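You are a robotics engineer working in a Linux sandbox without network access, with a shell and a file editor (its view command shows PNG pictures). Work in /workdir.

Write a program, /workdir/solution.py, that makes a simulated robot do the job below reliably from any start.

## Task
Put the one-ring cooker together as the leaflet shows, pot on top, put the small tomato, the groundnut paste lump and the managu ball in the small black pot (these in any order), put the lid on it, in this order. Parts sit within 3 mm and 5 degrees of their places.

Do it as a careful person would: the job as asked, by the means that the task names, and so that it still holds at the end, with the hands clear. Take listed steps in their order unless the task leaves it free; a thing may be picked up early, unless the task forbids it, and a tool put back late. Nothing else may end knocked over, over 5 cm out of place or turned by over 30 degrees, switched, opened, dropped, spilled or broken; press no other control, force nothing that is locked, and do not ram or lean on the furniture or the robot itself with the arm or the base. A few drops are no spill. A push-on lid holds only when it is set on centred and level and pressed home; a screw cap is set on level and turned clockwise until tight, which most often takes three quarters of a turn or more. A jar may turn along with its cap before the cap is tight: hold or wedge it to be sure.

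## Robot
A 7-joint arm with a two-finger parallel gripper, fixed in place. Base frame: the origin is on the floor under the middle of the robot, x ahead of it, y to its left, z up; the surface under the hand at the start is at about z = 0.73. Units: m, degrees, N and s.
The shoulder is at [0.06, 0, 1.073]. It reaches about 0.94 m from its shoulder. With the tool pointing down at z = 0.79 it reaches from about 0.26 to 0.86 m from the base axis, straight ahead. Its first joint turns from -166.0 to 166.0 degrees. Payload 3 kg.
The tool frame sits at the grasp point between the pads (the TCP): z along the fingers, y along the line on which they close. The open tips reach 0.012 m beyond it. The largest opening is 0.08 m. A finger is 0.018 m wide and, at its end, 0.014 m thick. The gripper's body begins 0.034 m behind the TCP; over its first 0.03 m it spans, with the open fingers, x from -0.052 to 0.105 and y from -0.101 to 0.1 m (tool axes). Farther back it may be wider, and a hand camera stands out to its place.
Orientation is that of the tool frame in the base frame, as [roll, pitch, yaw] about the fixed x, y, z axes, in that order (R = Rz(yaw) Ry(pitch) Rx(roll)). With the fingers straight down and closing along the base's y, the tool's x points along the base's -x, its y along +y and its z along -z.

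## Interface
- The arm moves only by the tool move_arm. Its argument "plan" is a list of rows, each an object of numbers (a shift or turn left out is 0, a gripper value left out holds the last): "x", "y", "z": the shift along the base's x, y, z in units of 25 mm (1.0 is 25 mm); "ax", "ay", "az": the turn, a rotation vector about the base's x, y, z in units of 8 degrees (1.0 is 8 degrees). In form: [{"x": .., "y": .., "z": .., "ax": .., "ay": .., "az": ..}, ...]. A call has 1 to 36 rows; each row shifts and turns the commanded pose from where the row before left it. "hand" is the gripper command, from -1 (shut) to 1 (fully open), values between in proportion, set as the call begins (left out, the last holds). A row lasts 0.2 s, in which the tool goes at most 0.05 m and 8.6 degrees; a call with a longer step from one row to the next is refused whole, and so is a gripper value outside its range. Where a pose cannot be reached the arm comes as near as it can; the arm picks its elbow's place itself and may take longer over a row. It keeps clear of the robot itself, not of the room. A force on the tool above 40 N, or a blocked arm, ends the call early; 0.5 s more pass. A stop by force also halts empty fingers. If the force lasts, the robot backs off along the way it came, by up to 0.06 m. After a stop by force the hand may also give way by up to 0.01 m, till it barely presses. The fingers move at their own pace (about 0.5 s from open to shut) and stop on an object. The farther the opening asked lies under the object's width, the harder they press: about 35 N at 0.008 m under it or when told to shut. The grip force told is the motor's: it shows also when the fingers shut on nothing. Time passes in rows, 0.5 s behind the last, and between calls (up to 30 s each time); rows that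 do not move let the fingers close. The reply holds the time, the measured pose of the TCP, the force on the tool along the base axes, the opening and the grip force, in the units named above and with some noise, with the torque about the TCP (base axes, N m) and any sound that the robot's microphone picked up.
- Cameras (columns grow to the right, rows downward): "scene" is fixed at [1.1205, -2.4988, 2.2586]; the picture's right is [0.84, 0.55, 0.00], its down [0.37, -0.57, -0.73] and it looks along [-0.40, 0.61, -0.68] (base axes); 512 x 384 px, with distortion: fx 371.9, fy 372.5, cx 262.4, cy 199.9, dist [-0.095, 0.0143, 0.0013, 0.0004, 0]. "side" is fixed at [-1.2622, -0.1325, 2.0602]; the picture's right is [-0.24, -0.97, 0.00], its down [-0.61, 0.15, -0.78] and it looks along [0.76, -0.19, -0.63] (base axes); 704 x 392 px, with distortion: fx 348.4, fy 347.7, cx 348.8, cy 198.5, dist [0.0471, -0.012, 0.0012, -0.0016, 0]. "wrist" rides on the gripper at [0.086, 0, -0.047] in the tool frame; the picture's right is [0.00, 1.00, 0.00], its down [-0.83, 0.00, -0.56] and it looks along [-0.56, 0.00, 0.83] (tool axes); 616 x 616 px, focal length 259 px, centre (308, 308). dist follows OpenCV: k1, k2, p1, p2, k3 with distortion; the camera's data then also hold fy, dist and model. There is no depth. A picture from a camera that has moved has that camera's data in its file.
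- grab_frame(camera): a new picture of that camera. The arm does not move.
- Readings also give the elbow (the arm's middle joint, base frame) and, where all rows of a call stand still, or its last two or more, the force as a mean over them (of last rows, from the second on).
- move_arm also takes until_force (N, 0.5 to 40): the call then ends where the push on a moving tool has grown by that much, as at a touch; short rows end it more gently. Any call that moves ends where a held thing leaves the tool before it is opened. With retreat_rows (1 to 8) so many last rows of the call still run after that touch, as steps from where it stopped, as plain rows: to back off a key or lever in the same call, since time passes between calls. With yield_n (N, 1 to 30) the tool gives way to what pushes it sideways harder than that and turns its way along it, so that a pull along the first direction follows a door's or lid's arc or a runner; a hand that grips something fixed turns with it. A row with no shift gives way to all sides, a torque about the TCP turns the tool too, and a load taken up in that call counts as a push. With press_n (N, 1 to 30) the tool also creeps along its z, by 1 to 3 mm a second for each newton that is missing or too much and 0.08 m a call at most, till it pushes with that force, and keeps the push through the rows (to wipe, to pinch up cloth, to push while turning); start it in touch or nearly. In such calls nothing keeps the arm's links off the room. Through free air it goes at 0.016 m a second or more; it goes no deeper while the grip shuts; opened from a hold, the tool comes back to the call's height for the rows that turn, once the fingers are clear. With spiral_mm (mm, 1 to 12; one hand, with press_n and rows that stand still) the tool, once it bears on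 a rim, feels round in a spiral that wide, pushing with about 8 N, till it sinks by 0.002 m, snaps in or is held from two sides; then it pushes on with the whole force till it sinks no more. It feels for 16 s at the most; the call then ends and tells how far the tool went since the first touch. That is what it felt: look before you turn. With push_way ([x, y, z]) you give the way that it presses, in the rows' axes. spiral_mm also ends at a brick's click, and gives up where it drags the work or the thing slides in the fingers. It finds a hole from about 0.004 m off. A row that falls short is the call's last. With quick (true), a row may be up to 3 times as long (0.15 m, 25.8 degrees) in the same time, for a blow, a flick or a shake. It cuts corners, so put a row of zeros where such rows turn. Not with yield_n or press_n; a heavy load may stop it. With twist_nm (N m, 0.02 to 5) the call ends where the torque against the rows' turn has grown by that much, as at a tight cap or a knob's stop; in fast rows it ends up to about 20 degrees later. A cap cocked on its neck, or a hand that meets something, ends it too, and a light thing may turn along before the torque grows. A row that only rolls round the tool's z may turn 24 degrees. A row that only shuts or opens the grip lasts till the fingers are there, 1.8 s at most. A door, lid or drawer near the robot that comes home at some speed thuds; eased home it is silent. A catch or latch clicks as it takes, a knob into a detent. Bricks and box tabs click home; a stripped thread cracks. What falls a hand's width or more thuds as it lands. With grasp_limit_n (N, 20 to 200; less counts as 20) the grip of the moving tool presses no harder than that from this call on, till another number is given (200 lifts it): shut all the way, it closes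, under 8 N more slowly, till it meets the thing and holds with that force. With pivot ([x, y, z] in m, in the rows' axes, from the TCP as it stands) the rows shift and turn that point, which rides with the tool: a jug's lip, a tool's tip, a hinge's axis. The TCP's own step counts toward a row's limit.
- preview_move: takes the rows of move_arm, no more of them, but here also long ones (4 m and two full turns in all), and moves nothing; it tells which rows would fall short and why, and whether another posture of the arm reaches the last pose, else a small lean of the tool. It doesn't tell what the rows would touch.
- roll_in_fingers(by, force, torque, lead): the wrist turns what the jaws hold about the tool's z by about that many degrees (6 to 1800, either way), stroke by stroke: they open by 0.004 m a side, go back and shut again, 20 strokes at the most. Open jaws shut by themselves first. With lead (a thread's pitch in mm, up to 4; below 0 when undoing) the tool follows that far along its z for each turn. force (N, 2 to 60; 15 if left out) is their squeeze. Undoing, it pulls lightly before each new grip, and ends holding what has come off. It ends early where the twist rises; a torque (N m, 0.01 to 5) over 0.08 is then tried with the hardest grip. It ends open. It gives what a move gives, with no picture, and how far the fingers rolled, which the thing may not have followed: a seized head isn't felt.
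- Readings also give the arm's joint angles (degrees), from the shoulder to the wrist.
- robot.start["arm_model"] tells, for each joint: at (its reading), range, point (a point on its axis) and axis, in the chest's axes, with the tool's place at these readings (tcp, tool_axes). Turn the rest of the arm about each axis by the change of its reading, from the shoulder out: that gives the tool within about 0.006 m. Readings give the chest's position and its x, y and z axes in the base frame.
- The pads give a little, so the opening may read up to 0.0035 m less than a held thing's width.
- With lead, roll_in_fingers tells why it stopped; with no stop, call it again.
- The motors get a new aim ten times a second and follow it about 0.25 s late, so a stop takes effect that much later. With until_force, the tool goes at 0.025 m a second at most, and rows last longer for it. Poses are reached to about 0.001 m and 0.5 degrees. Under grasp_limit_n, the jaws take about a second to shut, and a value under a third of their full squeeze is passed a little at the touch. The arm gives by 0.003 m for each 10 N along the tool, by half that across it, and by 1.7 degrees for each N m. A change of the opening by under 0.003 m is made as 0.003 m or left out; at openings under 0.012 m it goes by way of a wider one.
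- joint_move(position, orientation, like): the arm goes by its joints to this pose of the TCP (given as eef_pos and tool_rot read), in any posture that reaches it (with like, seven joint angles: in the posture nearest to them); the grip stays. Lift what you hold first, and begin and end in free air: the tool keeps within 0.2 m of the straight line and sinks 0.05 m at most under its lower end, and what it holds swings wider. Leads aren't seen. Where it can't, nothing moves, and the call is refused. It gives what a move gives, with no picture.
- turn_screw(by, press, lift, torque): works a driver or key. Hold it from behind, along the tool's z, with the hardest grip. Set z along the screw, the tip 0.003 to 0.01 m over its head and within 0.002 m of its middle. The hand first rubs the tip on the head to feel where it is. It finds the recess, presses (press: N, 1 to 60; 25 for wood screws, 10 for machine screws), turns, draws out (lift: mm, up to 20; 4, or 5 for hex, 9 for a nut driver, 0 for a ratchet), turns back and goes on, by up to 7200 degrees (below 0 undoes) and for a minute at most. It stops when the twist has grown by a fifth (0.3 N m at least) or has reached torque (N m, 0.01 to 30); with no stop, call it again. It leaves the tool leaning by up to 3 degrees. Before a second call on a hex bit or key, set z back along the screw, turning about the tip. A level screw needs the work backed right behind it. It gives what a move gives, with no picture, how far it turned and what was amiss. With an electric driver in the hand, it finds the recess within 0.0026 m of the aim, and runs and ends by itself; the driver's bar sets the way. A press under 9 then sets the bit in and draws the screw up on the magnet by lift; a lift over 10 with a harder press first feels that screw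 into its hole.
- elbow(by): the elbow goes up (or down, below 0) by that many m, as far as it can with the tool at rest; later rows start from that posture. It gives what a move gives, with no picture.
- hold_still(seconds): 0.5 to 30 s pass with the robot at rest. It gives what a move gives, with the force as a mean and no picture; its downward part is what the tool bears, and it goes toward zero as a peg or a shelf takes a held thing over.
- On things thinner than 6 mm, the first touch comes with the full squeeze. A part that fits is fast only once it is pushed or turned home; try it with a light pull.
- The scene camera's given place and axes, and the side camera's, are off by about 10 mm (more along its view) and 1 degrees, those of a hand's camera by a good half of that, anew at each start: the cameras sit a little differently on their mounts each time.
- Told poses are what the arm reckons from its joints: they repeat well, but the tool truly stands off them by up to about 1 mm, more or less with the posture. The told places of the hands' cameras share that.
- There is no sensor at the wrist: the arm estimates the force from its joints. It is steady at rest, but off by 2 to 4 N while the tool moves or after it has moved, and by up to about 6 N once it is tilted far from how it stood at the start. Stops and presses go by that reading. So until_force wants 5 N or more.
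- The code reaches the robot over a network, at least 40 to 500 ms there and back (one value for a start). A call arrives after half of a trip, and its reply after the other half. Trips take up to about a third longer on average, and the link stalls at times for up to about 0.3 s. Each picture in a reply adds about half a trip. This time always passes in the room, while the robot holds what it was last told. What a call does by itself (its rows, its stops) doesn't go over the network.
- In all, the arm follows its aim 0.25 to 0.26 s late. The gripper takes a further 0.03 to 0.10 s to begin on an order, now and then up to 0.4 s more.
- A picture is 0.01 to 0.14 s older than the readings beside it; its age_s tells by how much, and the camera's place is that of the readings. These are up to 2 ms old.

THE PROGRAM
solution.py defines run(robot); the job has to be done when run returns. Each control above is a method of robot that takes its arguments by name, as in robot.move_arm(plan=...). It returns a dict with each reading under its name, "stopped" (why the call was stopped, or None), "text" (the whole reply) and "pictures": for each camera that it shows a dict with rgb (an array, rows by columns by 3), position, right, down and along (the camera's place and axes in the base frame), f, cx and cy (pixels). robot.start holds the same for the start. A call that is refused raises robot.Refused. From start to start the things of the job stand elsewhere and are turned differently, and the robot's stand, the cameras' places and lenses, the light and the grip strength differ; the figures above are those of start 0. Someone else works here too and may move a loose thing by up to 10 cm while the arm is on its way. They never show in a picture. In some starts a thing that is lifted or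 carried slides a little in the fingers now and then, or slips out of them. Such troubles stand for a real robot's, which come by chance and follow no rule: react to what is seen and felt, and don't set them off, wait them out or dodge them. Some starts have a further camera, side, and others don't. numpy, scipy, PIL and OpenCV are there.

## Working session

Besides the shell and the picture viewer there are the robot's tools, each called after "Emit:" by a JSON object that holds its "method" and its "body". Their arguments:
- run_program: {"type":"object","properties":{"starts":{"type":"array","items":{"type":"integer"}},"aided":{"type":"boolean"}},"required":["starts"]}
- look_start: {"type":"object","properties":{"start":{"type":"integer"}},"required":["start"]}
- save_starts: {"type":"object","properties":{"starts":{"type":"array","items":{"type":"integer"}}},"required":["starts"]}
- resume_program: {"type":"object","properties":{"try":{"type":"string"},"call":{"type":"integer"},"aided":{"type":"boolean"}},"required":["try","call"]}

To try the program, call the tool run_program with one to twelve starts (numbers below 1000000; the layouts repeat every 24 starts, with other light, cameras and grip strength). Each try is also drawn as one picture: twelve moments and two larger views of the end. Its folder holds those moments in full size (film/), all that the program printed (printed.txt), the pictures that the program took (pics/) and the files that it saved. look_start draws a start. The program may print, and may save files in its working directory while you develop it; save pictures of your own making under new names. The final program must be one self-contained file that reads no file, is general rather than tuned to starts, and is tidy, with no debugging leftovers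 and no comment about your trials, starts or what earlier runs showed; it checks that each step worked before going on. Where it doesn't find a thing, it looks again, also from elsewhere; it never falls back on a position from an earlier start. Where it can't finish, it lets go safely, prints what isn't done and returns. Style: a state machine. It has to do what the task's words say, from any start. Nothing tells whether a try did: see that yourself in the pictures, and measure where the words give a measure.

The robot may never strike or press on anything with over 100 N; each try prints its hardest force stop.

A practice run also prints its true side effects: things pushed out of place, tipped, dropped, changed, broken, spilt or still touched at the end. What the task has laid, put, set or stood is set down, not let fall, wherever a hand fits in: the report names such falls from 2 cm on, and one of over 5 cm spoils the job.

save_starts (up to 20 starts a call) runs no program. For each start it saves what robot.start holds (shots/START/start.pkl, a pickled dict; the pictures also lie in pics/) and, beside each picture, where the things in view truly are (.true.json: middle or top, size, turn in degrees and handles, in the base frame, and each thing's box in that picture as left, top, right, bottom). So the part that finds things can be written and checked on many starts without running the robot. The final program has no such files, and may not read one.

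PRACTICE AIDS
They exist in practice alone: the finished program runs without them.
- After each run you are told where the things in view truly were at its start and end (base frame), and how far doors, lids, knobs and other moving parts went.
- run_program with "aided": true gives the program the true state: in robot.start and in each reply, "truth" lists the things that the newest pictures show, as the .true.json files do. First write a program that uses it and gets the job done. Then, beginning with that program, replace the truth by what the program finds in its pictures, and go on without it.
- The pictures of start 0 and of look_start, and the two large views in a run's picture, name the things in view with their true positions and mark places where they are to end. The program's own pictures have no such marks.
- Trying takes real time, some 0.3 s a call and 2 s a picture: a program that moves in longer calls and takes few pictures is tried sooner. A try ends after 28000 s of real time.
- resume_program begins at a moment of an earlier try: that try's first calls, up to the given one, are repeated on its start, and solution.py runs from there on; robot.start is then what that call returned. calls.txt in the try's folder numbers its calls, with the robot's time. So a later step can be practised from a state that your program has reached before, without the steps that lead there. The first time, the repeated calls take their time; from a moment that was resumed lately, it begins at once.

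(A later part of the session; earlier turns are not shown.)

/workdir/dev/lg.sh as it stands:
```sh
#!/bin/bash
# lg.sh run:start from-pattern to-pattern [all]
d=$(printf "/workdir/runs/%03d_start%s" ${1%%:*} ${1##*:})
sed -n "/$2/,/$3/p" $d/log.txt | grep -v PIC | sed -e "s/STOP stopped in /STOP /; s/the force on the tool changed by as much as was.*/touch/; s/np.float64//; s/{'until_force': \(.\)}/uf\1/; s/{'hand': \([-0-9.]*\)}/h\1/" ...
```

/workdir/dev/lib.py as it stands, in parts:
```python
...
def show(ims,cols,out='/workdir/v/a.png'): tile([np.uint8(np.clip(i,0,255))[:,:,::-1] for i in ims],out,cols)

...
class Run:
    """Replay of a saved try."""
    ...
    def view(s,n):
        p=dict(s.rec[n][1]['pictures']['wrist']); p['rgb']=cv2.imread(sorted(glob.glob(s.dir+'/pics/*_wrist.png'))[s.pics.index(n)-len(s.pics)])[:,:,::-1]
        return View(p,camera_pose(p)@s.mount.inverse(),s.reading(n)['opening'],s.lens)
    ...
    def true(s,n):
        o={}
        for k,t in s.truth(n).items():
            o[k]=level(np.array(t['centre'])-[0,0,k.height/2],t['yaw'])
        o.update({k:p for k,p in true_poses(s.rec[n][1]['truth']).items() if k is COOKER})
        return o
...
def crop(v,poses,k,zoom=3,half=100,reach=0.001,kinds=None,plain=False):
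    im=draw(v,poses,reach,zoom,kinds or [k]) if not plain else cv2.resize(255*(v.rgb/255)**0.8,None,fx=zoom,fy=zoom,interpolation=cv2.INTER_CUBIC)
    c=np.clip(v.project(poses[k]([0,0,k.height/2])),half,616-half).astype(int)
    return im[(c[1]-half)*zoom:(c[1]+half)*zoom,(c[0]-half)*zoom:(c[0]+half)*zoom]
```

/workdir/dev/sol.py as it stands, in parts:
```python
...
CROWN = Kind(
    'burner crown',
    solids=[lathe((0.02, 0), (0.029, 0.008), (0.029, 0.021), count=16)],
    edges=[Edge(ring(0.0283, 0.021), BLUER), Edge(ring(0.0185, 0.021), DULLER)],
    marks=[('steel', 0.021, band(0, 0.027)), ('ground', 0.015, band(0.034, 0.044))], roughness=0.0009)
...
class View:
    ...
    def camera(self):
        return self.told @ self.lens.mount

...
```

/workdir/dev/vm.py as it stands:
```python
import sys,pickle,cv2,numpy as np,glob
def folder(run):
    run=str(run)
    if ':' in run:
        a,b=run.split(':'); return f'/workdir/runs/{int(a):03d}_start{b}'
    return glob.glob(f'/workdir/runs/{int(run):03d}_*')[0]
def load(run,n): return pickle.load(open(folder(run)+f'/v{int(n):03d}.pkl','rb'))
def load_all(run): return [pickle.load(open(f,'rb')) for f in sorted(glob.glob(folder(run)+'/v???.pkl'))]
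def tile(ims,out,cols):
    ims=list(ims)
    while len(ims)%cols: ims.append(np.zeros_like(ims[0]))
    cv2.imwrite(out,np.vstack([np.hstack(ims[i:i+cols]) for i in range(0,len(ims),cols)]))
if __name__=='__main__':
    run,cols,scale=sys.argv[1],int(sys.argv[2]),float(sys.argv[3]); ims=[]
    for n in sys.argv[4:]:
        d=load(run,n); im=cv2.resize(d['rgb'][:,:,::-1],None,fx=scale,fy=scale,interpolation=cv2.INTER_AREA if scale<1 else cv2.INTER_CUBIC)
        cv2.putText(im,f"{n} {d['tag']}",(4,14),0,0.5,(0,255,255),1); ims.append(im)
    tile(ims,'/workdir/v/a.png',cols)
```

Emit:
{"method": "resume_program", "body": {"try": "057_start128", "call": 19, "aided": true}}

```text
start 128: the program ran to its end; ended at 135 s after 44 calls; force stops 0; side effects: none; picture: runs/066_start128/film.png
truly, at the start (base frame, m): burner crown middle [0.383, 0.757, 0.74], turned 158.0 degrees; little burner cap middle [0.473, 0.647, 0.737], turned -114.0 degrees; square pan support middle [0.325, 0.448, 0.753], turned -41.0 degrees; small black pot middle [0.578, 0.138, 0.769], turned -38.0 degrees; small tomato middle [0.476, 0.337, 0.757], turned -15.0 degrees; pot top [0.578, 0.138, 0.734], turned -38.0 degrees; groundnut paste lump middle [0.384, 0.206, 0.755], turned -125.0 degrees; managu ball middle [0.431, 0.273, 0.758], turned -125.0 degrees; steel pot lid middle [0.803, 0.364, 0.75], turned -137.0 degrees; prep board middle [0.43, 0.272, 0.734], turned -125.0 degrees; one-ring cooker middle [0.614, 0.515, 0.769], turned -45.0 degrees
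truly, at the end (base frame, m): burner crown middle [0.331, 0.693, 0.759], turned 71.0 degrees; little burner cap middle [0.473, 0.647, 0.737], turned -114.0 degrees; square pan support middle [0.325, 0.448, 0.753], turned -41.0 degrees; small black pot middle [0.578, 0.138, 0.769], turned -38.0 degrees; small tomato middle [0.476, 0.337, 0.757], turned -15.0 degrees; groundnut paste lump middle [0.384, 0.206, 0.755], turned -125.0 degrees; managu ball middle [0.431, 0.273, 0.758], turned -125.0 degrees; steel pot lid middle [0.803, 0.364, 0.75], turned -137.0 degrees; crank grip middle [0.258, 0.739, 0.758], turned -45.0 degrees; spindle cap middle [0.317, 0.786, 0.74], turned -45.0 degrees; spacer collar middle [0.212, 0.785, 0.745], turned -45.0 degrees; upper burr middle [0.177, 0.693, 0.74], turned -45.0 degrees; mill thumb nut middle [0.271, 0.832, 0.739], turned -45.0 degrees; feed worm middle [0.168, 0.829, 0.747], turned -45.0 degrees; mill spindle middle [0.336, 0.909, 0.829], turned -45.0 degrees; mill thumb nut middle [0.223, 0.88, 0.739], turned -45.0 degrees
State.SEARCH ([0.331, 0.693, 0.759], 90)
([0.331, 0.693, 0.759], 90)
```

```bash
cd /workdir/dev; ./lg.sh 66:128 "== carry" "== turn" all | cut -c1-150; cat > t_a.py <<'E'
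from lib import *
r=Run('66:128'); ims=[]
for n in r.pics[-8:]:
    v=r.view(n); T=r.true(n)
    if CROWN not in T: continue
    d=np.linalg.norm(v.camera.p-T[CROWN].p); half=int(np.clip(0.045*259/d,25,110))
    im=cv2.resize(crop(v,T,CROWN,3,half,plain=True),(240,240)); cv2.putText(im,f'{n}',(5,20),0,0.6,(255,255,255),2); ims.append(im)
show(ims,4)
E
sed -i "s/\[1+s.pics.index(n)\]/[s.pics.index(n)-len(s.pics)]/" lib.py; python3 t_a.py
```

```text
== carry burner crown -> TURN_OVER cpu0.5
  #23 95.9s n10 {'until_force': 12} [0.3174, 0.6933, 0.7749] s90 p-29.9 r0.2 w0.0569 g20.3 F[-2.0, -1.3, 0.8]    
  #24 97.2s n3  [0.3168, 0.6942, 0.7759] s90 p-30.1 r-0.3 w0.0569 g19.7 F[-2.2, -2.1, 0.2]    
  #25 101.0s n23 uf5 [0.3169, 0.6938, 0.7636] s90 p-30.1 r-0.4 w0.0569 g20.4 F[-2.6, -1.4, 1.2] STOP row 16: touch
  #26 102.4s n4 {'press_n': 15} [0.3177, 0.6949, 0.7637] s91 p-30.2 r-0.2 w0.0569 g19.5 F[-4.1, -5.3, 15.3]    
  #27 105.5s n12 {'until_force': 20, 'press_n': 15} [0.3384, 0.6887, 0.7627] s92 p-30.5 r-0.0 w0.0569 g20.3 F[-6.4, -0.7, 15.3]    
  #28 107.3s n3 h0.8 [0.3385, 0.6884, 0.7626] s92 p-30.6 r0.0 w0.072 g0.1 F[-2.0, -1.5, 0.3]    
  #29 110.2s n11  [0.3398, 0.6861, 0.8347] s92 p-30.1 r-0.2 w0.072 g0.1 F[-2.8, -0.8, -0.4]    
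== turn_over burner crown -> SEARCH cpu0.0
```

View /workdir/v/a.png

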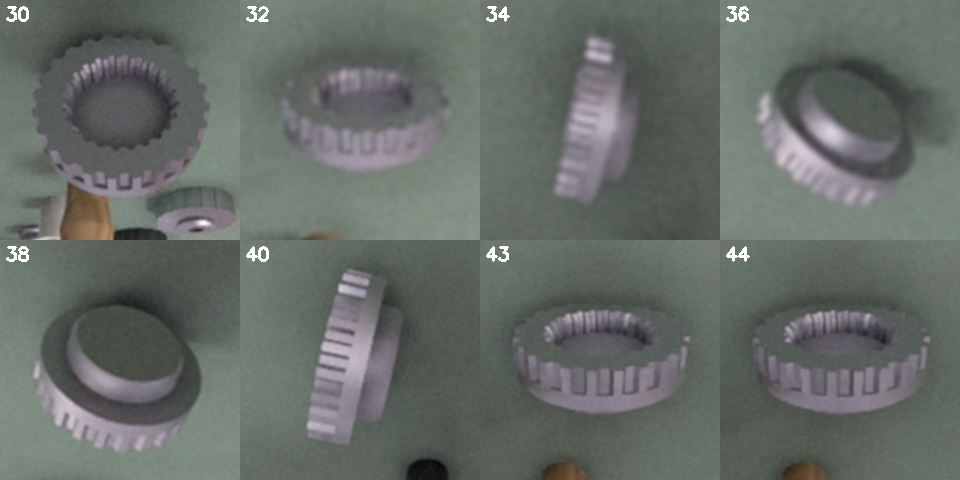

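```bash
cd /workdir; ls; wc -l src/*.py; cat src/a_geometry.py src/b_models.py
```

```text
dev
mont.py
pics
runs
shots
show.py
solution.py
src
src_v4
src_v5
src_v6
src_v7
start0
v
  128 src/a_geometry.py
  141 src/b_models.py
  339 src/c_vision.py
  328 src/d_plan.py
   97 src/e_arm.py
  570 src/f_job.py
 1603 total
"""Builds the one-ring cooker as its leaflet shows, fills the pot and puts the lid on.

Things are found in the wrist camera's pictures by their colours, and measured by fitting the
outlines of simple models. A state machine takes them one by one: locate, plan, approach, grasp,
carry, set down, verify. Units: m, N and degrees.
"""
from collections import Counter
from dataclasses import dataclass, field
from enum import Enum, auto
from functools import cached_property
from itertools import product

import cv2
import numpy as np
from scipy.spatial import ConvexHull
from scipy.spatial.transform import Rotation

TABLE = 0.73
SHOULDER = np.array([0.06, 0.0, 1.073])
CAMERA = np.array([0.0858, 0.0, -0.047])
UP = np.array([0.0, 0.0, 1.0])
FINGERS_DOWN = np.diag([-1.0, 1.0, -1.0])


# ------------------------------------------------------------------ geometry

def unit(angle):
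    return np.array([np.cos(np.radians(angle)), np.sin(np.radians(angle)), 0.0])


def wrap(angle, period=360.0):
    return (angle + period / 2) % period - period / 2


def turn(vector):
    return Rotation.from_rotvec(vector, degrees=True).as_matrix()


def across(vector, axis):
    """The direction of the part of a vector that is square to an axis."""
    rest = vector - vector @ axis / (axis @ axis) * axis
    return rest / np.linalg.norm(rest)


def azimuth(point):
    return np.degrees(np.arctan2(point[1] - SHOULDER[1], point[0] - SHOULDER[0]))


def polar(angle, radius, z):
    return np.array([*(SHOULDER + radius * unit(angle))[:2], z])


def gap(a, b):
    return np.linalg.norm(a[:2] - b[:2])


@dataclass
class Pose:
    p: np.ndarray
    R: np.ndarray = field(default_factory=lambda: np.eye(3))

    def __matmul__(self, other):
        return Pose(self(other.p), self.R @ other.R)

    def __call__(self, points):
        return np.asarray(points) @ self.R.T + self.p

    def inverse(self):
        back = np.linalg.inv(self.R)
        return Pose(-back @ self.p, back)

    def moved(self, shift):
        return Pose(self.p + shift, self.R)

    def raised(self, height):
        return self.moved(height * UP)

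    def angle_to(self, other):
        return np.degrees(Rotation.from_matrix(other.R @ self.R.T).magnitude())

    @property
    def yaw(self):
        return np.degrees(np.arctan2(self.R[1, 0] - self.R[0, 1], self.R[0, 0] + self.R[1, 1]))

    @property
    def tilt(self):
        return np.degrees(np.arccos(np.clip(self.R[2, 2], -1, 1)))


def level(point, yaw=0.0):
    return Pose(np.array(point, float), turn(yaw * UP))


def hand_pose(point, spin, pitch=0.0, roll=0.0):
    """The tool spun about the vertical, pitched (camera up) and rolled over one finger."""
    return Pose(np.array(point, float), turn(spin * UP) @ FINGERS_DOWN @ turn([roll, pitch, 0]))


def ring(radius, z, count=48):
    angles = np.arange(count) * 2 * np.pi / count
    return np.c_[radius * np.cos(angles), radius * np.sin(angles), np.full(count, z)]


def lathe(*profile, count=48):
    return np.vstack([ring(radius, z, count) for radius, z in profile])


def box(xs, ys, zs, rounding=0.0):
    corners = np.array(list(product(xs, ys, zs)), float)
    if not rounding:
        return corners
    signs = np.sign(corners - corners.mean(0))
    ways = np.array([w for w in product((0, 0.5, 1), repeat=3) if max(w) == 1])
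    ways /= np.linalg.norm(ways, axis=1, keepdims=True)
    return (corners[:, None] + signs[:, None] * rounding * (ways - 1)).reshape(-1, 3)


def ball(width, height):
    """A ball that has sagged a little: its lower half is fuller than its upper."""
    angles = np.radians(np.arange(-75, 76, 15))
    power = np.where(angles < 0, 0.6, 1)
    rise = np.sign(angles) * abs(np.sin(angles)) ** power
    return lathe(*zip(width / 2 * np.cos(angles) ** power, height / 2 * (1 + rise)), count=24)


def around(count, *clouds):
    return [cloud @ turn(360 / count * k * UP).T for k in range(count) for cloud in clouds]


# ------------------------------------------------------------------ what the things look like

# Colours beside the table's, as log(G/R), log(B/G), log(G): mean and spread.
PAINTS = {
    'table': ((-0.01, 0.01, 0.0), (0.04, 0.04, 0.35)),
    'steel': ((-0.17, 0.22, 0.1), (0.035, 0.045, 0.3)),
    'black': ((-0.12, 0.25, -1.15), (0.08, 0.13, 0.4)),
    'brown': ((-0.54, -0.13, -0.5), (0.08, 0.11, 0.3)),
    'white': ((-0.20, 0.11, 0.3), (0.035, 0.04, 0.3)),
    'red': ((-1.05, -0.23, -0.7), (0.22, 0.15, 0.3)),
    'leaf': ((-0.04, -0.12, -0.6), (0.06, 0.09, 0.25)),
    'tan': ((-0.38, -0.07, 0.08), (0.04, 0.05, 0.25)),
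}

# Weights of R, G and B under which the inside of an outline is brighter than its outside.
BLUER, DULLER, DARKER, REDDER = (0, 0, 1), (0, 0, -1), (-1, -1, 0), (1, -1, 0)


def band(inner, outer):
    return lambda x, y: (np.hypot(x, y) >= inner) & (np.hypot(x, y) <= outer)


def frame(inner, outer):
    return lambda x, y: np.abs(np.maximum(abs(x), abs(y)) - (inner + outer) / 2) <= (outer - inner) / 2


def bars(start, end, half_width, both=False):
    def along_x(x, y):
        return (abs(x) >= start) & (abs(x) <= end) & (abs(y) <= half_width)
    return lambda x, y: along_x(x, y) | (both & along_x(y, x))


@dataclass
class Edge:
    """A convex point cloud whose outline, moved out by `swell`, shows in a picture up to the height `below`."""
    cloud: np.ndarray
    contrast: tuple
    swell: float = 0.0
    below: float = 1.0


def holds(cloud, other):
    middle = (other.min(0) + other.max(0)) / 2
    return bool(np.all((middle > cloud.min(0) - 0.002) & (middle < cloud.max(0) + 0.002)))


class Kind:
    """A thing's model, with its origin in the middle of its foot.

    solids: convex point clouds that make up its body.
    edges: the outlines by which it is measured; it strays from them by about `roughness`.
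    marks: (paint, height, region) as seen from above; 'ground' is whatever it rests on.
    period: the turn after which it looks the same; 0 for a round thing.
    """

    def __init__(self, name, solids, edges, marks, period=0, roughness=0.0003):
        self.name, self.solids, self.edges, self.marks = name, solids, edges, marks
        self.period, self.roughness = period, roughness
        self.points = np.vstack(solids)
        self.height = self.points[:, 2].max()
        self.radius = np.hypot(*self.points[:, :2].T).max()
        self.faces = [np.unique(ConvexHull(s).equations.round(6), axis=0) for s in solids]
        self.apart = [[not (holds(s, e.cloud) or holds(e.cloud, s)) for s in solids] for e in edges]


def food(name, paint, contrast, width, height, roughness):
    marks = [(paint, 0.7 * height, band(0, 0.018)), ('ground', 0.5 * height, band(0.033, 0.042))]
    return Kind(name, [ball(width, height)], [Edge(ball(width, height), contrast)], marks, roughness=roughness)


BOARD, DECK, RING_TOP = 0.008, 0.058, 0.070
POT_RIM, POT_MOUTH, POT_HEIGHT, POT_FLOOR = 0.0773, 0.075, 0.078, 0.004
POT_HANDLE = ([(0.083, -0.0219, 0.066), (0.095, -0.0213, 0.0664)], [(0.103, -0.011, 0.0669), (0.103, 0.011, 0.0669)],
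              [(0.095, 0.0213, 0.0664), (0.083, 0.0219, 0.066)])
LEAFLET_SLOPE = 2.2
LID_KNOB = lathe((0.0155, 0.031), (0.0155, 0.039))

COOKER = Kind(
    'cooker',
    solids=[box((-0.105, 0.105), (-0.105, 0.105), (0, DECK)),
            *around(4, box((0.083, 0.097), (-0.097, 0.097), (DECK, 0.064))),
            box((-0.135, -0.105), (-0.02, 0.02), (0.008, 0.048)),
            lathe((0.029, DECK), (0.029, RING_TOP), count=16),
            box((0.036, 0.044), (-0.004, 0.004), (DECK, 0.079))],
    edges=[Edge(np.vstack([box((-0.105, 0.105), (-0.105, 0.105), (0.008, DECK), rounding=0.009),
                           *around(4, box((0.09, 0.097), (-0.085, 0.085), (0.06, 0.0635)))]), REDDER),
           Edge(ring(0.0292, RING_TOP), BLUER)],
    marks=[('brown', DECK, frame(0.088, 0.102)), ('ground', 0.03, frame(0.125, 0.145))], period=90)
CROWN = Kind(
    'burner crown',
    solids=[lathe((0.02, 0), (0.029, 0.008), (0.029, 0.021), count=16)],
    edges=[Edge(ring(0.0283, 0.021), BLUER), Edge(ring(0.0185, 0.021), DULLER)],
    marks=[('steel', 0.021, band(0, 0.027)), ('ground', 0.015, band(0.034, 0.044))], roughness=0.0009)
CAP = Kind(
    'burner cap',
    solids=[lathe((0.017, 0), (0.028, 0.006), (0.028, 0.015), count=16)],
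    edges=[Edge(lathe((0.0278, 0.007), (0.0278, 0.0133)), DARKER)],
    marks=[('black', 0.014, band(0, 0.025)), ('ground', 0.01, band(0.033, 0.043))])
UPTURNED_CROWN = Kind(
    'upturned burner crown',
    solids=[lathe((0.029, 0), (0.029, 0.013), (0.02, 0.021), count=16)],
    edges=[Edge(lathe((0.0283, 0.006), (0.0283, 0.013)), BLUER)],
    marks=[('steel', 0.015, band(0, 0.027)), ('ground', 0.01, band(0.034, 0.044))], roughness=0.0006)
UPTURNED_CAP = Kind(
    'upturned burner cap',
    solids=[lathe((0.028, 0), (0.028, 0.008), (0.017, 0.015), count=16)],
    edges=[Edge(lathe((0.0278, 0.0015), (0.0278, 0.0078)), DARKER)],
    marks=[('black', 0.008, band(0, 0.025)), ('ground', 0.005, band(0.033, 0.043))])
SUPPORT = Kind(
    'pan support',
    solids=around(4, box((0.079, 0.085), (-0.085, 0.085), (0, 0.006)),
                  box((0.034, 0.085), (-0.003, 0.003), (0.034, 0.046)),
                  box((0.079, 0.085), (-0.003, 0.003), (0.006, 0.034))),
    edges=[Edge(bar, DARKER) for bar in around(4, box((0.0785, 0.0848), (-0.085, 0.085), (0.0003, 0.006), 0.001),
                                               box((0.035, 0.0845), (-0.0025, 0.0025), (0.0345, 0.0455), 0.001))],
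    marks=[('black', 0.004, frame(0.079, 0.085)), ('black', 0.042, bars(0.038, 0.08, 0.003, both=True)),
           ('ground', 0.004, frame(0.05, 0.07))], period=90)
POT = Kind(
    'pot',
    solids=[lathe((0.075, 0), (0.079, POT_HEIGHT), count=24),
            *around(2, box((0.078, 0.107), (-0.026, 0.026), (0.06, 0.072)))],
    edges=[Edge(ring(0.0755, 0.0776, 96), DULLER),
           Edge(lathe((0.0716, 0.0005), (0.0746, 0.008), (0.08, POT_HEIGHT)), DARKER, below=0.066),
           *[Edge(wire, DARKER, swell=0.0042) for wire in around(2, *POT_HANDLE)]],
    marks=[('black', POT_HEIGHT, band(0, 0.072)), ('ground', POT_HEIGHT, band(0.085, 0.097)),
           ('black', 0.068, bars(0.099, 0.107, 0.02))], period=180)
LID = Kind(
    'lid',
    solids=[lathe((0.072, 0), (0.081, 0.007), (0.081, 0.01), (0.016, 0.022), count=24), LID_KNOB[::3]],
    edges=[Edge(ring(0.0812, 0.0088), BLUER), Edge(LID_KNOB, DARKER)],
    marks=[('steel', 0.012, band(0.045, 0.076)), ('black', 0.039, band(0, 0.012)),
           ('ground', 0.009, band(0.086, 0.098))])
TOMATO = food('tomato', 'red', REDDER, 0.049, 0.039, 0.001)
PASTE = food('groundnut paste', 'tan', (1, 0, -1), 0.048, 0.0335, 0.0012)
MANAGU = food('managu ball', 'leaf', (0, 0.6, -1), 0.051, 0.0365, 0.0016)
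FOODS = (MANAGU, TOMATO, PASTE)
JOB = (CROWN, CAP, SUPPORT, POT, *FOODS, LID)
UPTURNED = (UPTURNED_CROWN, UPTURNED_CAP)
OTHER_SIDE = {CROWN: UPTURNED_CROWN, UPTURNED_CROWN: CROWN, CAP: UPTURNED_CAP, UPTURNED_CAP: CAP}
```

```bash
cd /workdir; cat src/c_vision.py
```

```text
# ------------------------------------------------------------------ pictures

def fingers(opening):
    """The two fingers as point clouds in the tool frame."""
    y = opening / 2
    one = np.vstack([box((-0.009, 0.009), (y, y + 0.012), (-0.01, 0.011)),
                     box((-0.011, 0.011), (y + 0.004, y + 0.026), (-0.04, -0.034))])
    return [one, one * [1, -1, 1]]


def camera_pose(picture):
    u, _, v = np.linalg.svd(np.array([picture[k] for k in ('right', 'down', 'along')]).T)
    return Pose(np.array(picture['position'], float), u @ v)


class Lens:
    """What all pictures share: the camera's true pose in its told frame, and the table's colour."""

    def __init__(self):
        self.mount = Pose(np.zeros(3))
        self.calibrated = False
        self.table = None


class View:
    """One picture of the wrist camera."""

    def __init__(self, picture, tool, opening, lens):
        self.told = camera_pose(picture)
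        self.tool, self.opening, self.lens, self.f = tool, opening, lens, picture['f']
        self.centre = np.array([picture['cx'], picture['cy']]) - 0.5
        self.rgb = np.asarray(picture['rgb'], np.float32)
        self.mask_hand()

    @property
    def camera(self):
        return self.told @ self.lens.mount

    def project(self, points):
        q = self.camera.inverse()(points)
        return np.where(q[..., 2:] > 0.01, q[..., :2] / np.maximum(q[..., 2:], 0.01) * self.f + self.centre, -1e4)

    def mask_hand(self):
        hand = np.zeros(self.rgb.shape[:2], np.uint8)
        for part in (*fingers(self.opening), box((-0.03, 0.022), (-0.1, 0.1), (-0.036, -0.035))):
            cv2.fillConvexPoly(hand, cv2.convexHull(np.int32(self.project(self.tool(part)))), 1)
        size = 11 if self.lens.calibrated else 55
        self.clear = 1 - np.float32(cv2.dilate(hand, np.ones((size, size), np.uint8)))

    @cached_property
    def colour(self):
        r, g, b = cv2.split(np.log(cv2.GaussianBlur(self.rgb, (0, 0), 0.7) + 4))
        return np.dstack([g - r, b - g, g])

    @cached_property
    def paints(self):
        """For every pixel, how likely each paint is."""
        colour = self.colour - np.float32(self.lens.table)
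        odds = {paint: (1 + np.square((colour - np.float32(mean)) / np.float32(spread)).sum(2) / 8) ** -5
                for paint, (mean, spread) in PAINTS.items()}
        total = sum(odds.values()) + 0.004
        return {paint: value / total for paint, value in odds.items()}


def sample(image, pixels, method=cv2.INTER_LINEAR):
    """The image at a grid of pixels; 0 outside it."""
    return cv2.remap(image, np.float32(pixels), None, method)


def hidden(eye, points, pose, faces, margin=0.0015):
    """Which points a convex solid covers as seen from the eye."""
    into = pose.inverse()
    start = into(eye)
    outside = faces[:, :3] @ start + faces[:, 3] - margin
    rate = (into(points) - start) @ faces[:, :3].T
    when = -outside / np.where(abs(rate) < 1e-9, 1e-9, rate)
    return np.where(rate < 0, when, 0).max(1) < np.where(rate >= 0, when, 1).min(1).clip(max=1)


def through_mouth(eye, points, pot):
    """Which points inside the pot show through its mouth."""
    start, ends = pot.inverse()(eye), pot.inverse()(points)
    crossing = start + (ends - start) * (POT_HEIGHT - start[2]) / (ends[:, 2:] - start[2])
    return np.hypot(*crossing[:, :2].T) < POT_MOUTH - 0.003


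def in_pot(pose, pot):
    return gap(pose.p, pot.p) < 0.065 and pot.p[2] - 0.01 < pose.p[2] < pot.p[2] + 0.045


def outline(view, cloud, swell):
    """Points along a convex cloud's outline, with their pixels and outward normals."""
    corners = view.project(cloud)
    if corners.min() <= -1e4:
        return np.zeros((0, 3)), np.zeros((0, 2)), np.zeros((0, 2))
    first = cv2.convexHull(np.float32(corners), returnPoints=False)[:, 0]
    second = np.roll(first, -1)
    sides = corners[second] - corners[first]
    lengths = np.linalg.norm(sides, axis=1)
    ends = np.cumsum(lengths)
    walk = np.arange(1, ends[-1], np.clip(0.002 * view.f / np.linalg.norm(cloud - view.camera.p, axis=1).min(), 2.5, 6))
    k = np.searchsorted(ends, walk)
    share = ((ends[k] - walk) / lengths[k])[:, None]
    points = cloud[first[k]] * share + cloud[second[k]] * (1 - share)
    outward = np.cross(cloud[second[k]] - cloud[first[k]], points - view.camera.p)
    points += swell * outward / np.linalg.norm(outward, axis=1, keepdims=True)
    return points, view.project(points), sides[k, ::-1] * [1, -1] / lengths[k, None]


def find_edges(view, pixels, normals, contrast, span):
    """How far along each normal, within `span` pixels, the edge lies (nan where there is none)."""
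    steps = np.arange(-np.ceil(span) - 2.5, np.ceil(span) + 2.6, 0.5)
    across = pixels[:, None] + steps[None, :, None] * normals[:, None]
    sideways = normals[:, None, ::-1] * [1, -1]
    colours = np.mean([sample(view.rgb, across + k * sideways, cv2.INTER_CUBIC) for k in (-1, 0, 1)], axis=0)
    profile = colours @ np.float32(contrast / np.linalg.norm(contrast))
    drop = (profile[:, :-8] + profile[:, 2:-6] - profile[:, 6:-2] - profile[:, 8:]) / 2
    before, slope, after = (profile[:, k:k - 8] - profile[:, k + 2:k - 6] for k in (2, 3, 4))
    peaks, steps = (slope >= before) & (slope >= after) & (slope > 2) & (drop > 6), steps[4:-4]
    best = (peaks * np.sqrt(abs(slope)) / (1 + (steps / span) ** 2)).argmax(1)
    a, b, c = (values[np.arange(len(best)), best] for values in (before, slope, after))
    return np.where(peaks.any(1), steps[best] + 0.25 * (a - c) / np.minimum(a - 2 * b + c, -1e-6), np.nan)


def trace(view, kind, poses, reach):
    """Pairs the visible outline of a thing with edges in the picture, up to `reach` away.

    Returns the outline's points, pixel normals, edge offsets and the pixels per metre there.
    """
    pose, eye, found = poses[kind], view.camera.p, [np.zeros((0, 7))]
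    for edge, apart in zip(kind.edges, kind.apart):
        points, pixels, normals = outline(view, pose(edge.cloud), edge.swell)
        if not len(points):
            continue
        seen = (sample(view.clear, pixels[None])[0] > 0.99) & (abs(pixels - view.centre) < view.centre - 6).all(1)
        seen &= pose.inverse()(points)[:, 2] < edge.below
        for other, there in poses.items():
            rays = points - eye
            miss = np.linalg.norm(np.cross(rays, there.p - eye), axis=1) / np.linalg.norm(rays, axis=1)
            for k, faces in enumerate(other.faces):
                near = seen & (miss < np.hypot(other.radius, other.height) + 0.002)
                if near.any() and (other is not kind or apart[k]):
                    inside = other is POT and kind in FOODS and in_pot(pose, there)
                    seen[near] = through_mouth(eye, points[near], there) if inside else ~hidden(eye, points[near], there, faces)
        if seen.sum() > 3:
            points, pixels, normals = points[seen], pixels[seen], normals[seen]
            scale = view.f / ((points - eye) @ view.camera.R[:, 2])
            span = np.clip(max(reach, 3 * kind.roughness) * np.median(scale), 1.5, 30)
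            offsets = find_edges(view, pixels, normals, edge.contrast, span)
            found.append(np.c_[points, normals, offsets, scale])
    found = np.vstack(found)
    return found[:, :3], found[:, 3:5], found[:, 5], found[:, 6]


NO_TURN = (1e-3, 1e-3, 1e-3)


@dataclass
class Leeway:
    """How far a pose may be off, along and about the axes of `about` (the thing's own if left out)."""
    shifts: tuple = (0.01, 0.01, 1e-5)
    turns: tuple = NO_TURN
    about: Pose = None

    @property
    def stiffness(self):
        return np.array([*self.shifts, *np.radians(self.turns)]) ** -2.0


def resting(kind):
    return Leeway(turns=(1e-3, 1e-3, 5 if kind.period else 1e-3))


def askew(kind):
    return Leeway((0.01, 0.01, 0.01), (10, 10, 5 if kind.period else 1e-3))


def agreement(views, kind, poses):
    """The share of a thing's visible outline that lies on an edge, and how many points were tried."""
    traces = [trace(view, kind, poses, 0.001) for view in views]
    hits = np.concatenate([abs(offsets) < 2 * np.hypot(0.4, kind.roughness * scale) for _, _, offsets, scale in traces])
    return hits.sum() / max(len(hits), 25), len(hits)


def paint_share(views, kind, pose):
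    """How much of the thing's main paint shows where it is taken to be."""
    paint, height, region = kind.marks[0]
    patch = Sheet((0, 0), kind.radius, 0.002).xy.reshape(-1, 2)
    patch = patch[region(*patch.T)]
    points, amount, shown = pose(np.c_[patch, np.full(len(patch), height)]), 0, 1e-6
    for view in views:
        pixels = view.project(points)[None]
        amount += (sample(view.paints[paint], pixels) * sample(view.clear, pixels)).sum()
        shown += sample(view.clear, pixels).sum()
    return amount / shown


def fit(views, poses, free, reach, calibrate=False):
    """The poses after the things in `free` (kind: leeway) are moved until their outlines lie on the edges.

    `reach` is how far off they may be. With `calibrate`, the camera's mount is fitted as well.
    """
    poses, lens = dict(poses), views[0].lens
    frames = {kind: leeway.about or poses[kind] for kind, leeway in free.items()}
    mount = Leeway((0.01,) * 3, (1,) * 3) if calibrate else Leeway((1e-7,) * 3)
    stiffness = np.concatenate([leeway.stiffness for leeway in (*free.values(), mount)])
    total = np.zeros(len(stiffness))
    for span in (reach, reach, reach / 2, max(reach / 4, 0.001), 0.001, 0.001):
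        table = []
        for (n, kind), view in product(enumerate(free), views):
            points, normals, offsets, scale = trace(view, kind, poses, span)
            q = view.camera.inverse()(points)
            slope = np.c_[normals, -(normals * q[:, :2]).sum(1) / q[:, 2]] * scale[:, None]
            pull = slope @ view.camera.R.T @ frames[kind].R
            rows = np.zeros((len(points), len(total)))
            rows[:, 6 * n:6 * n + 6] = np.c_[pull, np.cross(frames[kind].inverse()(points), pull)]
            rows[:, -6:] = -np.c_[slope, np.cross(q, slope)]
            table.append(np.c_[rows, offsets, np.hypot(0.4, kind.roughness * scale), span * scale / 4])
        table = np.vstack(table)
        table = table[np.isfinite(table[:, -3])]
        rows, (offsets, noise, spread) = table[:, :-3], table[:, -3:].T
        step = np.zeros(len(total))
        for soften in (3, 2, 1, 1, 1):
            misfit = (offsets - rows @ step) / np.maximum(noise, soften * spread)
            weighted = rows.T * 0.2 / (noise * (1 + misfit ** 2)) ** 2
            step = np.linalg.solve(weighted @ rows + np.diag(stiffness), weighted @ offsets - stiffness * total)
        total += step
        changes = [Pose(change[:3], turn(np.degrees(change[3:]))) for change in step.reshape(-1, 6)]
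        for kind, change in zip(free, changes):
            poses[kind] = frames[kind] @ change @ frames[kind].inverse() @ poses[kind]
            frames[kind] = frames[kind] @ change
        if calibrate:
            lens.mount = lens.mount @ changes[-1]
    return poses


def best_fit(views, poses, kind, guesses):
    """Fits a thing from each guess (pose, leeway, reach, doubt): the share of its outline and the pose of the best."""
    found = []
    for pose, leeway, reach, doubt in guesses:
        fitted = fit(views, poses | {kind: pose}, {kind: leeway}, reach)
        if reach > 0.006:
            fitted = fit(views, fitted, {kind: leeway}, 0.003)
        share = agreement(views, kind, fitted)[0]
        found.append((share - doubt, share, fitted[kind]))
    return max(found, key=lambda option: option[0])[1:]


def by_its_teeth(view, crown):
    """The crown's pose, turned about its axis so that its x lies in a gap between two teeth."""
    angles = np.linspace(0, 2 * np.pi, 480, endpoint=False)
    pixels = view.project(crown(ring(0.0283, CROWN.height, len(angles))))[None]
    light = sample(view.rgb[..., 2], pixels)[0]
    ripple = (light - np.roll(light, 10)) * sample(view.clear, pixels)[0]
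    teeth = np.degrees(np.angle(ripple @ np.exp(24j * angles))) / 24
    return crown @ level(np.zeros(3), wrap(teeth + 7.5, 15))


class Sheet:
    """A square grid over the table."""

    def __init__(self, centre, half, cell):
        self.cell, self.size = cell, 2 * int(half / cell) + 1
        self.corner = np.array(centre[:2]) - self.size // 2 * cell
        self.xy = self.corner + cell * np.indices((self.size, self.size)).transpose(1, 2, 0)

    def index(self, points):
        return np.clip(np.rint((points[..., :2] - self.corner) / self.cell).astype(int), 0, self.size - 1)

    def pixels(self, view, z):
        return view.project(np.dstack([self.xy, np.full(self.xy.shape[:2], z)]))

    def painted(self, views, paints, z):
        """How likely one of the paints is at the height z of each cell, and whether the cell was seen."""
        amount = weight = 0
        for view in views:
            pixels = self.pixels(view, z)
            rise = view.camera.p[2] - z
            steepness = rise / np.hypot(np.linalg.norm(self.xy - view.camera.p[:2], axis=2), rise)
            trust = sample(view.clear, pixels) * steepness ** 4 * (steepness > 0.4)
            amount = amount + trust * sample(sum(view.paints[paint] for paint in paints), pixels)
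            weight = weight + trust
        return np.float32(amount / np.maximum(weight, 1e-6)), np.float32(weight > 1e-3)


def spot(views, kind, near, within, rest, ground):
    """The places that look most like the thing resting at a height on some ground: [(likeness, pose)]."""
    cell = 0.004 if kind.period else 0.003
    sheet, patch = Sheet(near, within + kind.radius + 0.025, cell), Sheet((0, 0), kind.radius + 0.025, cell)
    layers = [sheet.painted(views, ground if paint == 'ground' else [paint], rest + z) for paint, z, _ in kind.marks]
    yaws = np.arange(0, kind.period or 1, 4)
    scores = np.ones((len(yaws), sheet.size, sheet.size))
    for score, yaw in zip(scores, yaws):
        x, y = (patch.xy @ turn(yaw * UP)[:2, :2]).transpose(2, 0, 1)
        for (amount, seen), (_, _, region) in zip(layers, kind.marks):
            stencil = np.float32(region(x, y) / region(x, y).sum())
            hit, shown = (cv2.filter2D(a, -1, stencil, borderType=cv2.BORDER_CONSTANT) for a in (amount * seen, seen))
            score *= hit / np.maximum(shown, 0.6)
    best, found = scores.max(0) * (np.linalg.norm(sheet.xy - near[:2], axis=2) < within), []
    for _ in range(3):
        at = np.unravel_index(best.argmax(), best.shape)
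        found.append((best[at], level([*sheet.xy[at], rest], yaws[scores[:, at[0], at[1]].argmax()])))
        best[np.linalg.norm(sheet.xy - sheet.xy[at], axis=2) < 0.045] = 0
    return found


def has_bore(views, kind, pose):
    """Whether a disc has a dark hole in its middle, as the mill's burrs have."""
    top, depths = pose([0, 0, kind.height]), []
    patch = Sheet(top, 0.012, 0.001)
    middle = np.linalg.norm(patch.xy - top[:2], axis=2) < 0.007
    for view in views:
        pixels, ray = patch.pixels(view, top[2]), view.camera.p - top
        if sample(view.clear, pixels).min() > 0.99 and ray[2] > 0.7 * np.linalg.norm(ray):
            light = sample(view.colour[..., 2], pixels)
            depths.append(np.median(light[~middle]) - light[middle].min())
    return bool(depths) and np.median(depths) > 0.3


def shows_spigot(views, kind, pose):
    """Whether the cap's spigot stands out of its upper face, as it does when the cap is upside down."""
    height, steps = 0.0145 if kind in UPTURNED else 0.02, []
    for view in views:
        pixels = view.project(pose(np.array([ring(radius, height) for radius in (0.012, 0.015, 0.0185)])))
        if sample(view.clear, pixels).min() > 0.99:
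            inner, edge, outer = sample(view.colour[..., 2], pixels).mean(1)
            steps.append(edge - outer - 1.17 * max(0, inner - edge))
    return bool(steps) and np.mean(steps) > 0.08


def table_colour(views):
    """The colour of the table top: what is green beside the hand's grey. None if too little of it shows."""
    colours = np.vstack([view.colour[::4, ::4].reshape(-1, 3) for view in views])
    grey = np.median(np.vstack([view.colour[-40:-10, 100:-100].reshape(-1, 3) for view in views]), axis=0)
    tint = colours - grey
    green = colours[(tint[:, 0] > 0.11) & (tint[:, 1] < 0) & (tint[:, 2] > -1.3)]
    return np.median(green, axis=0) if len(green) > 1500 else None
```

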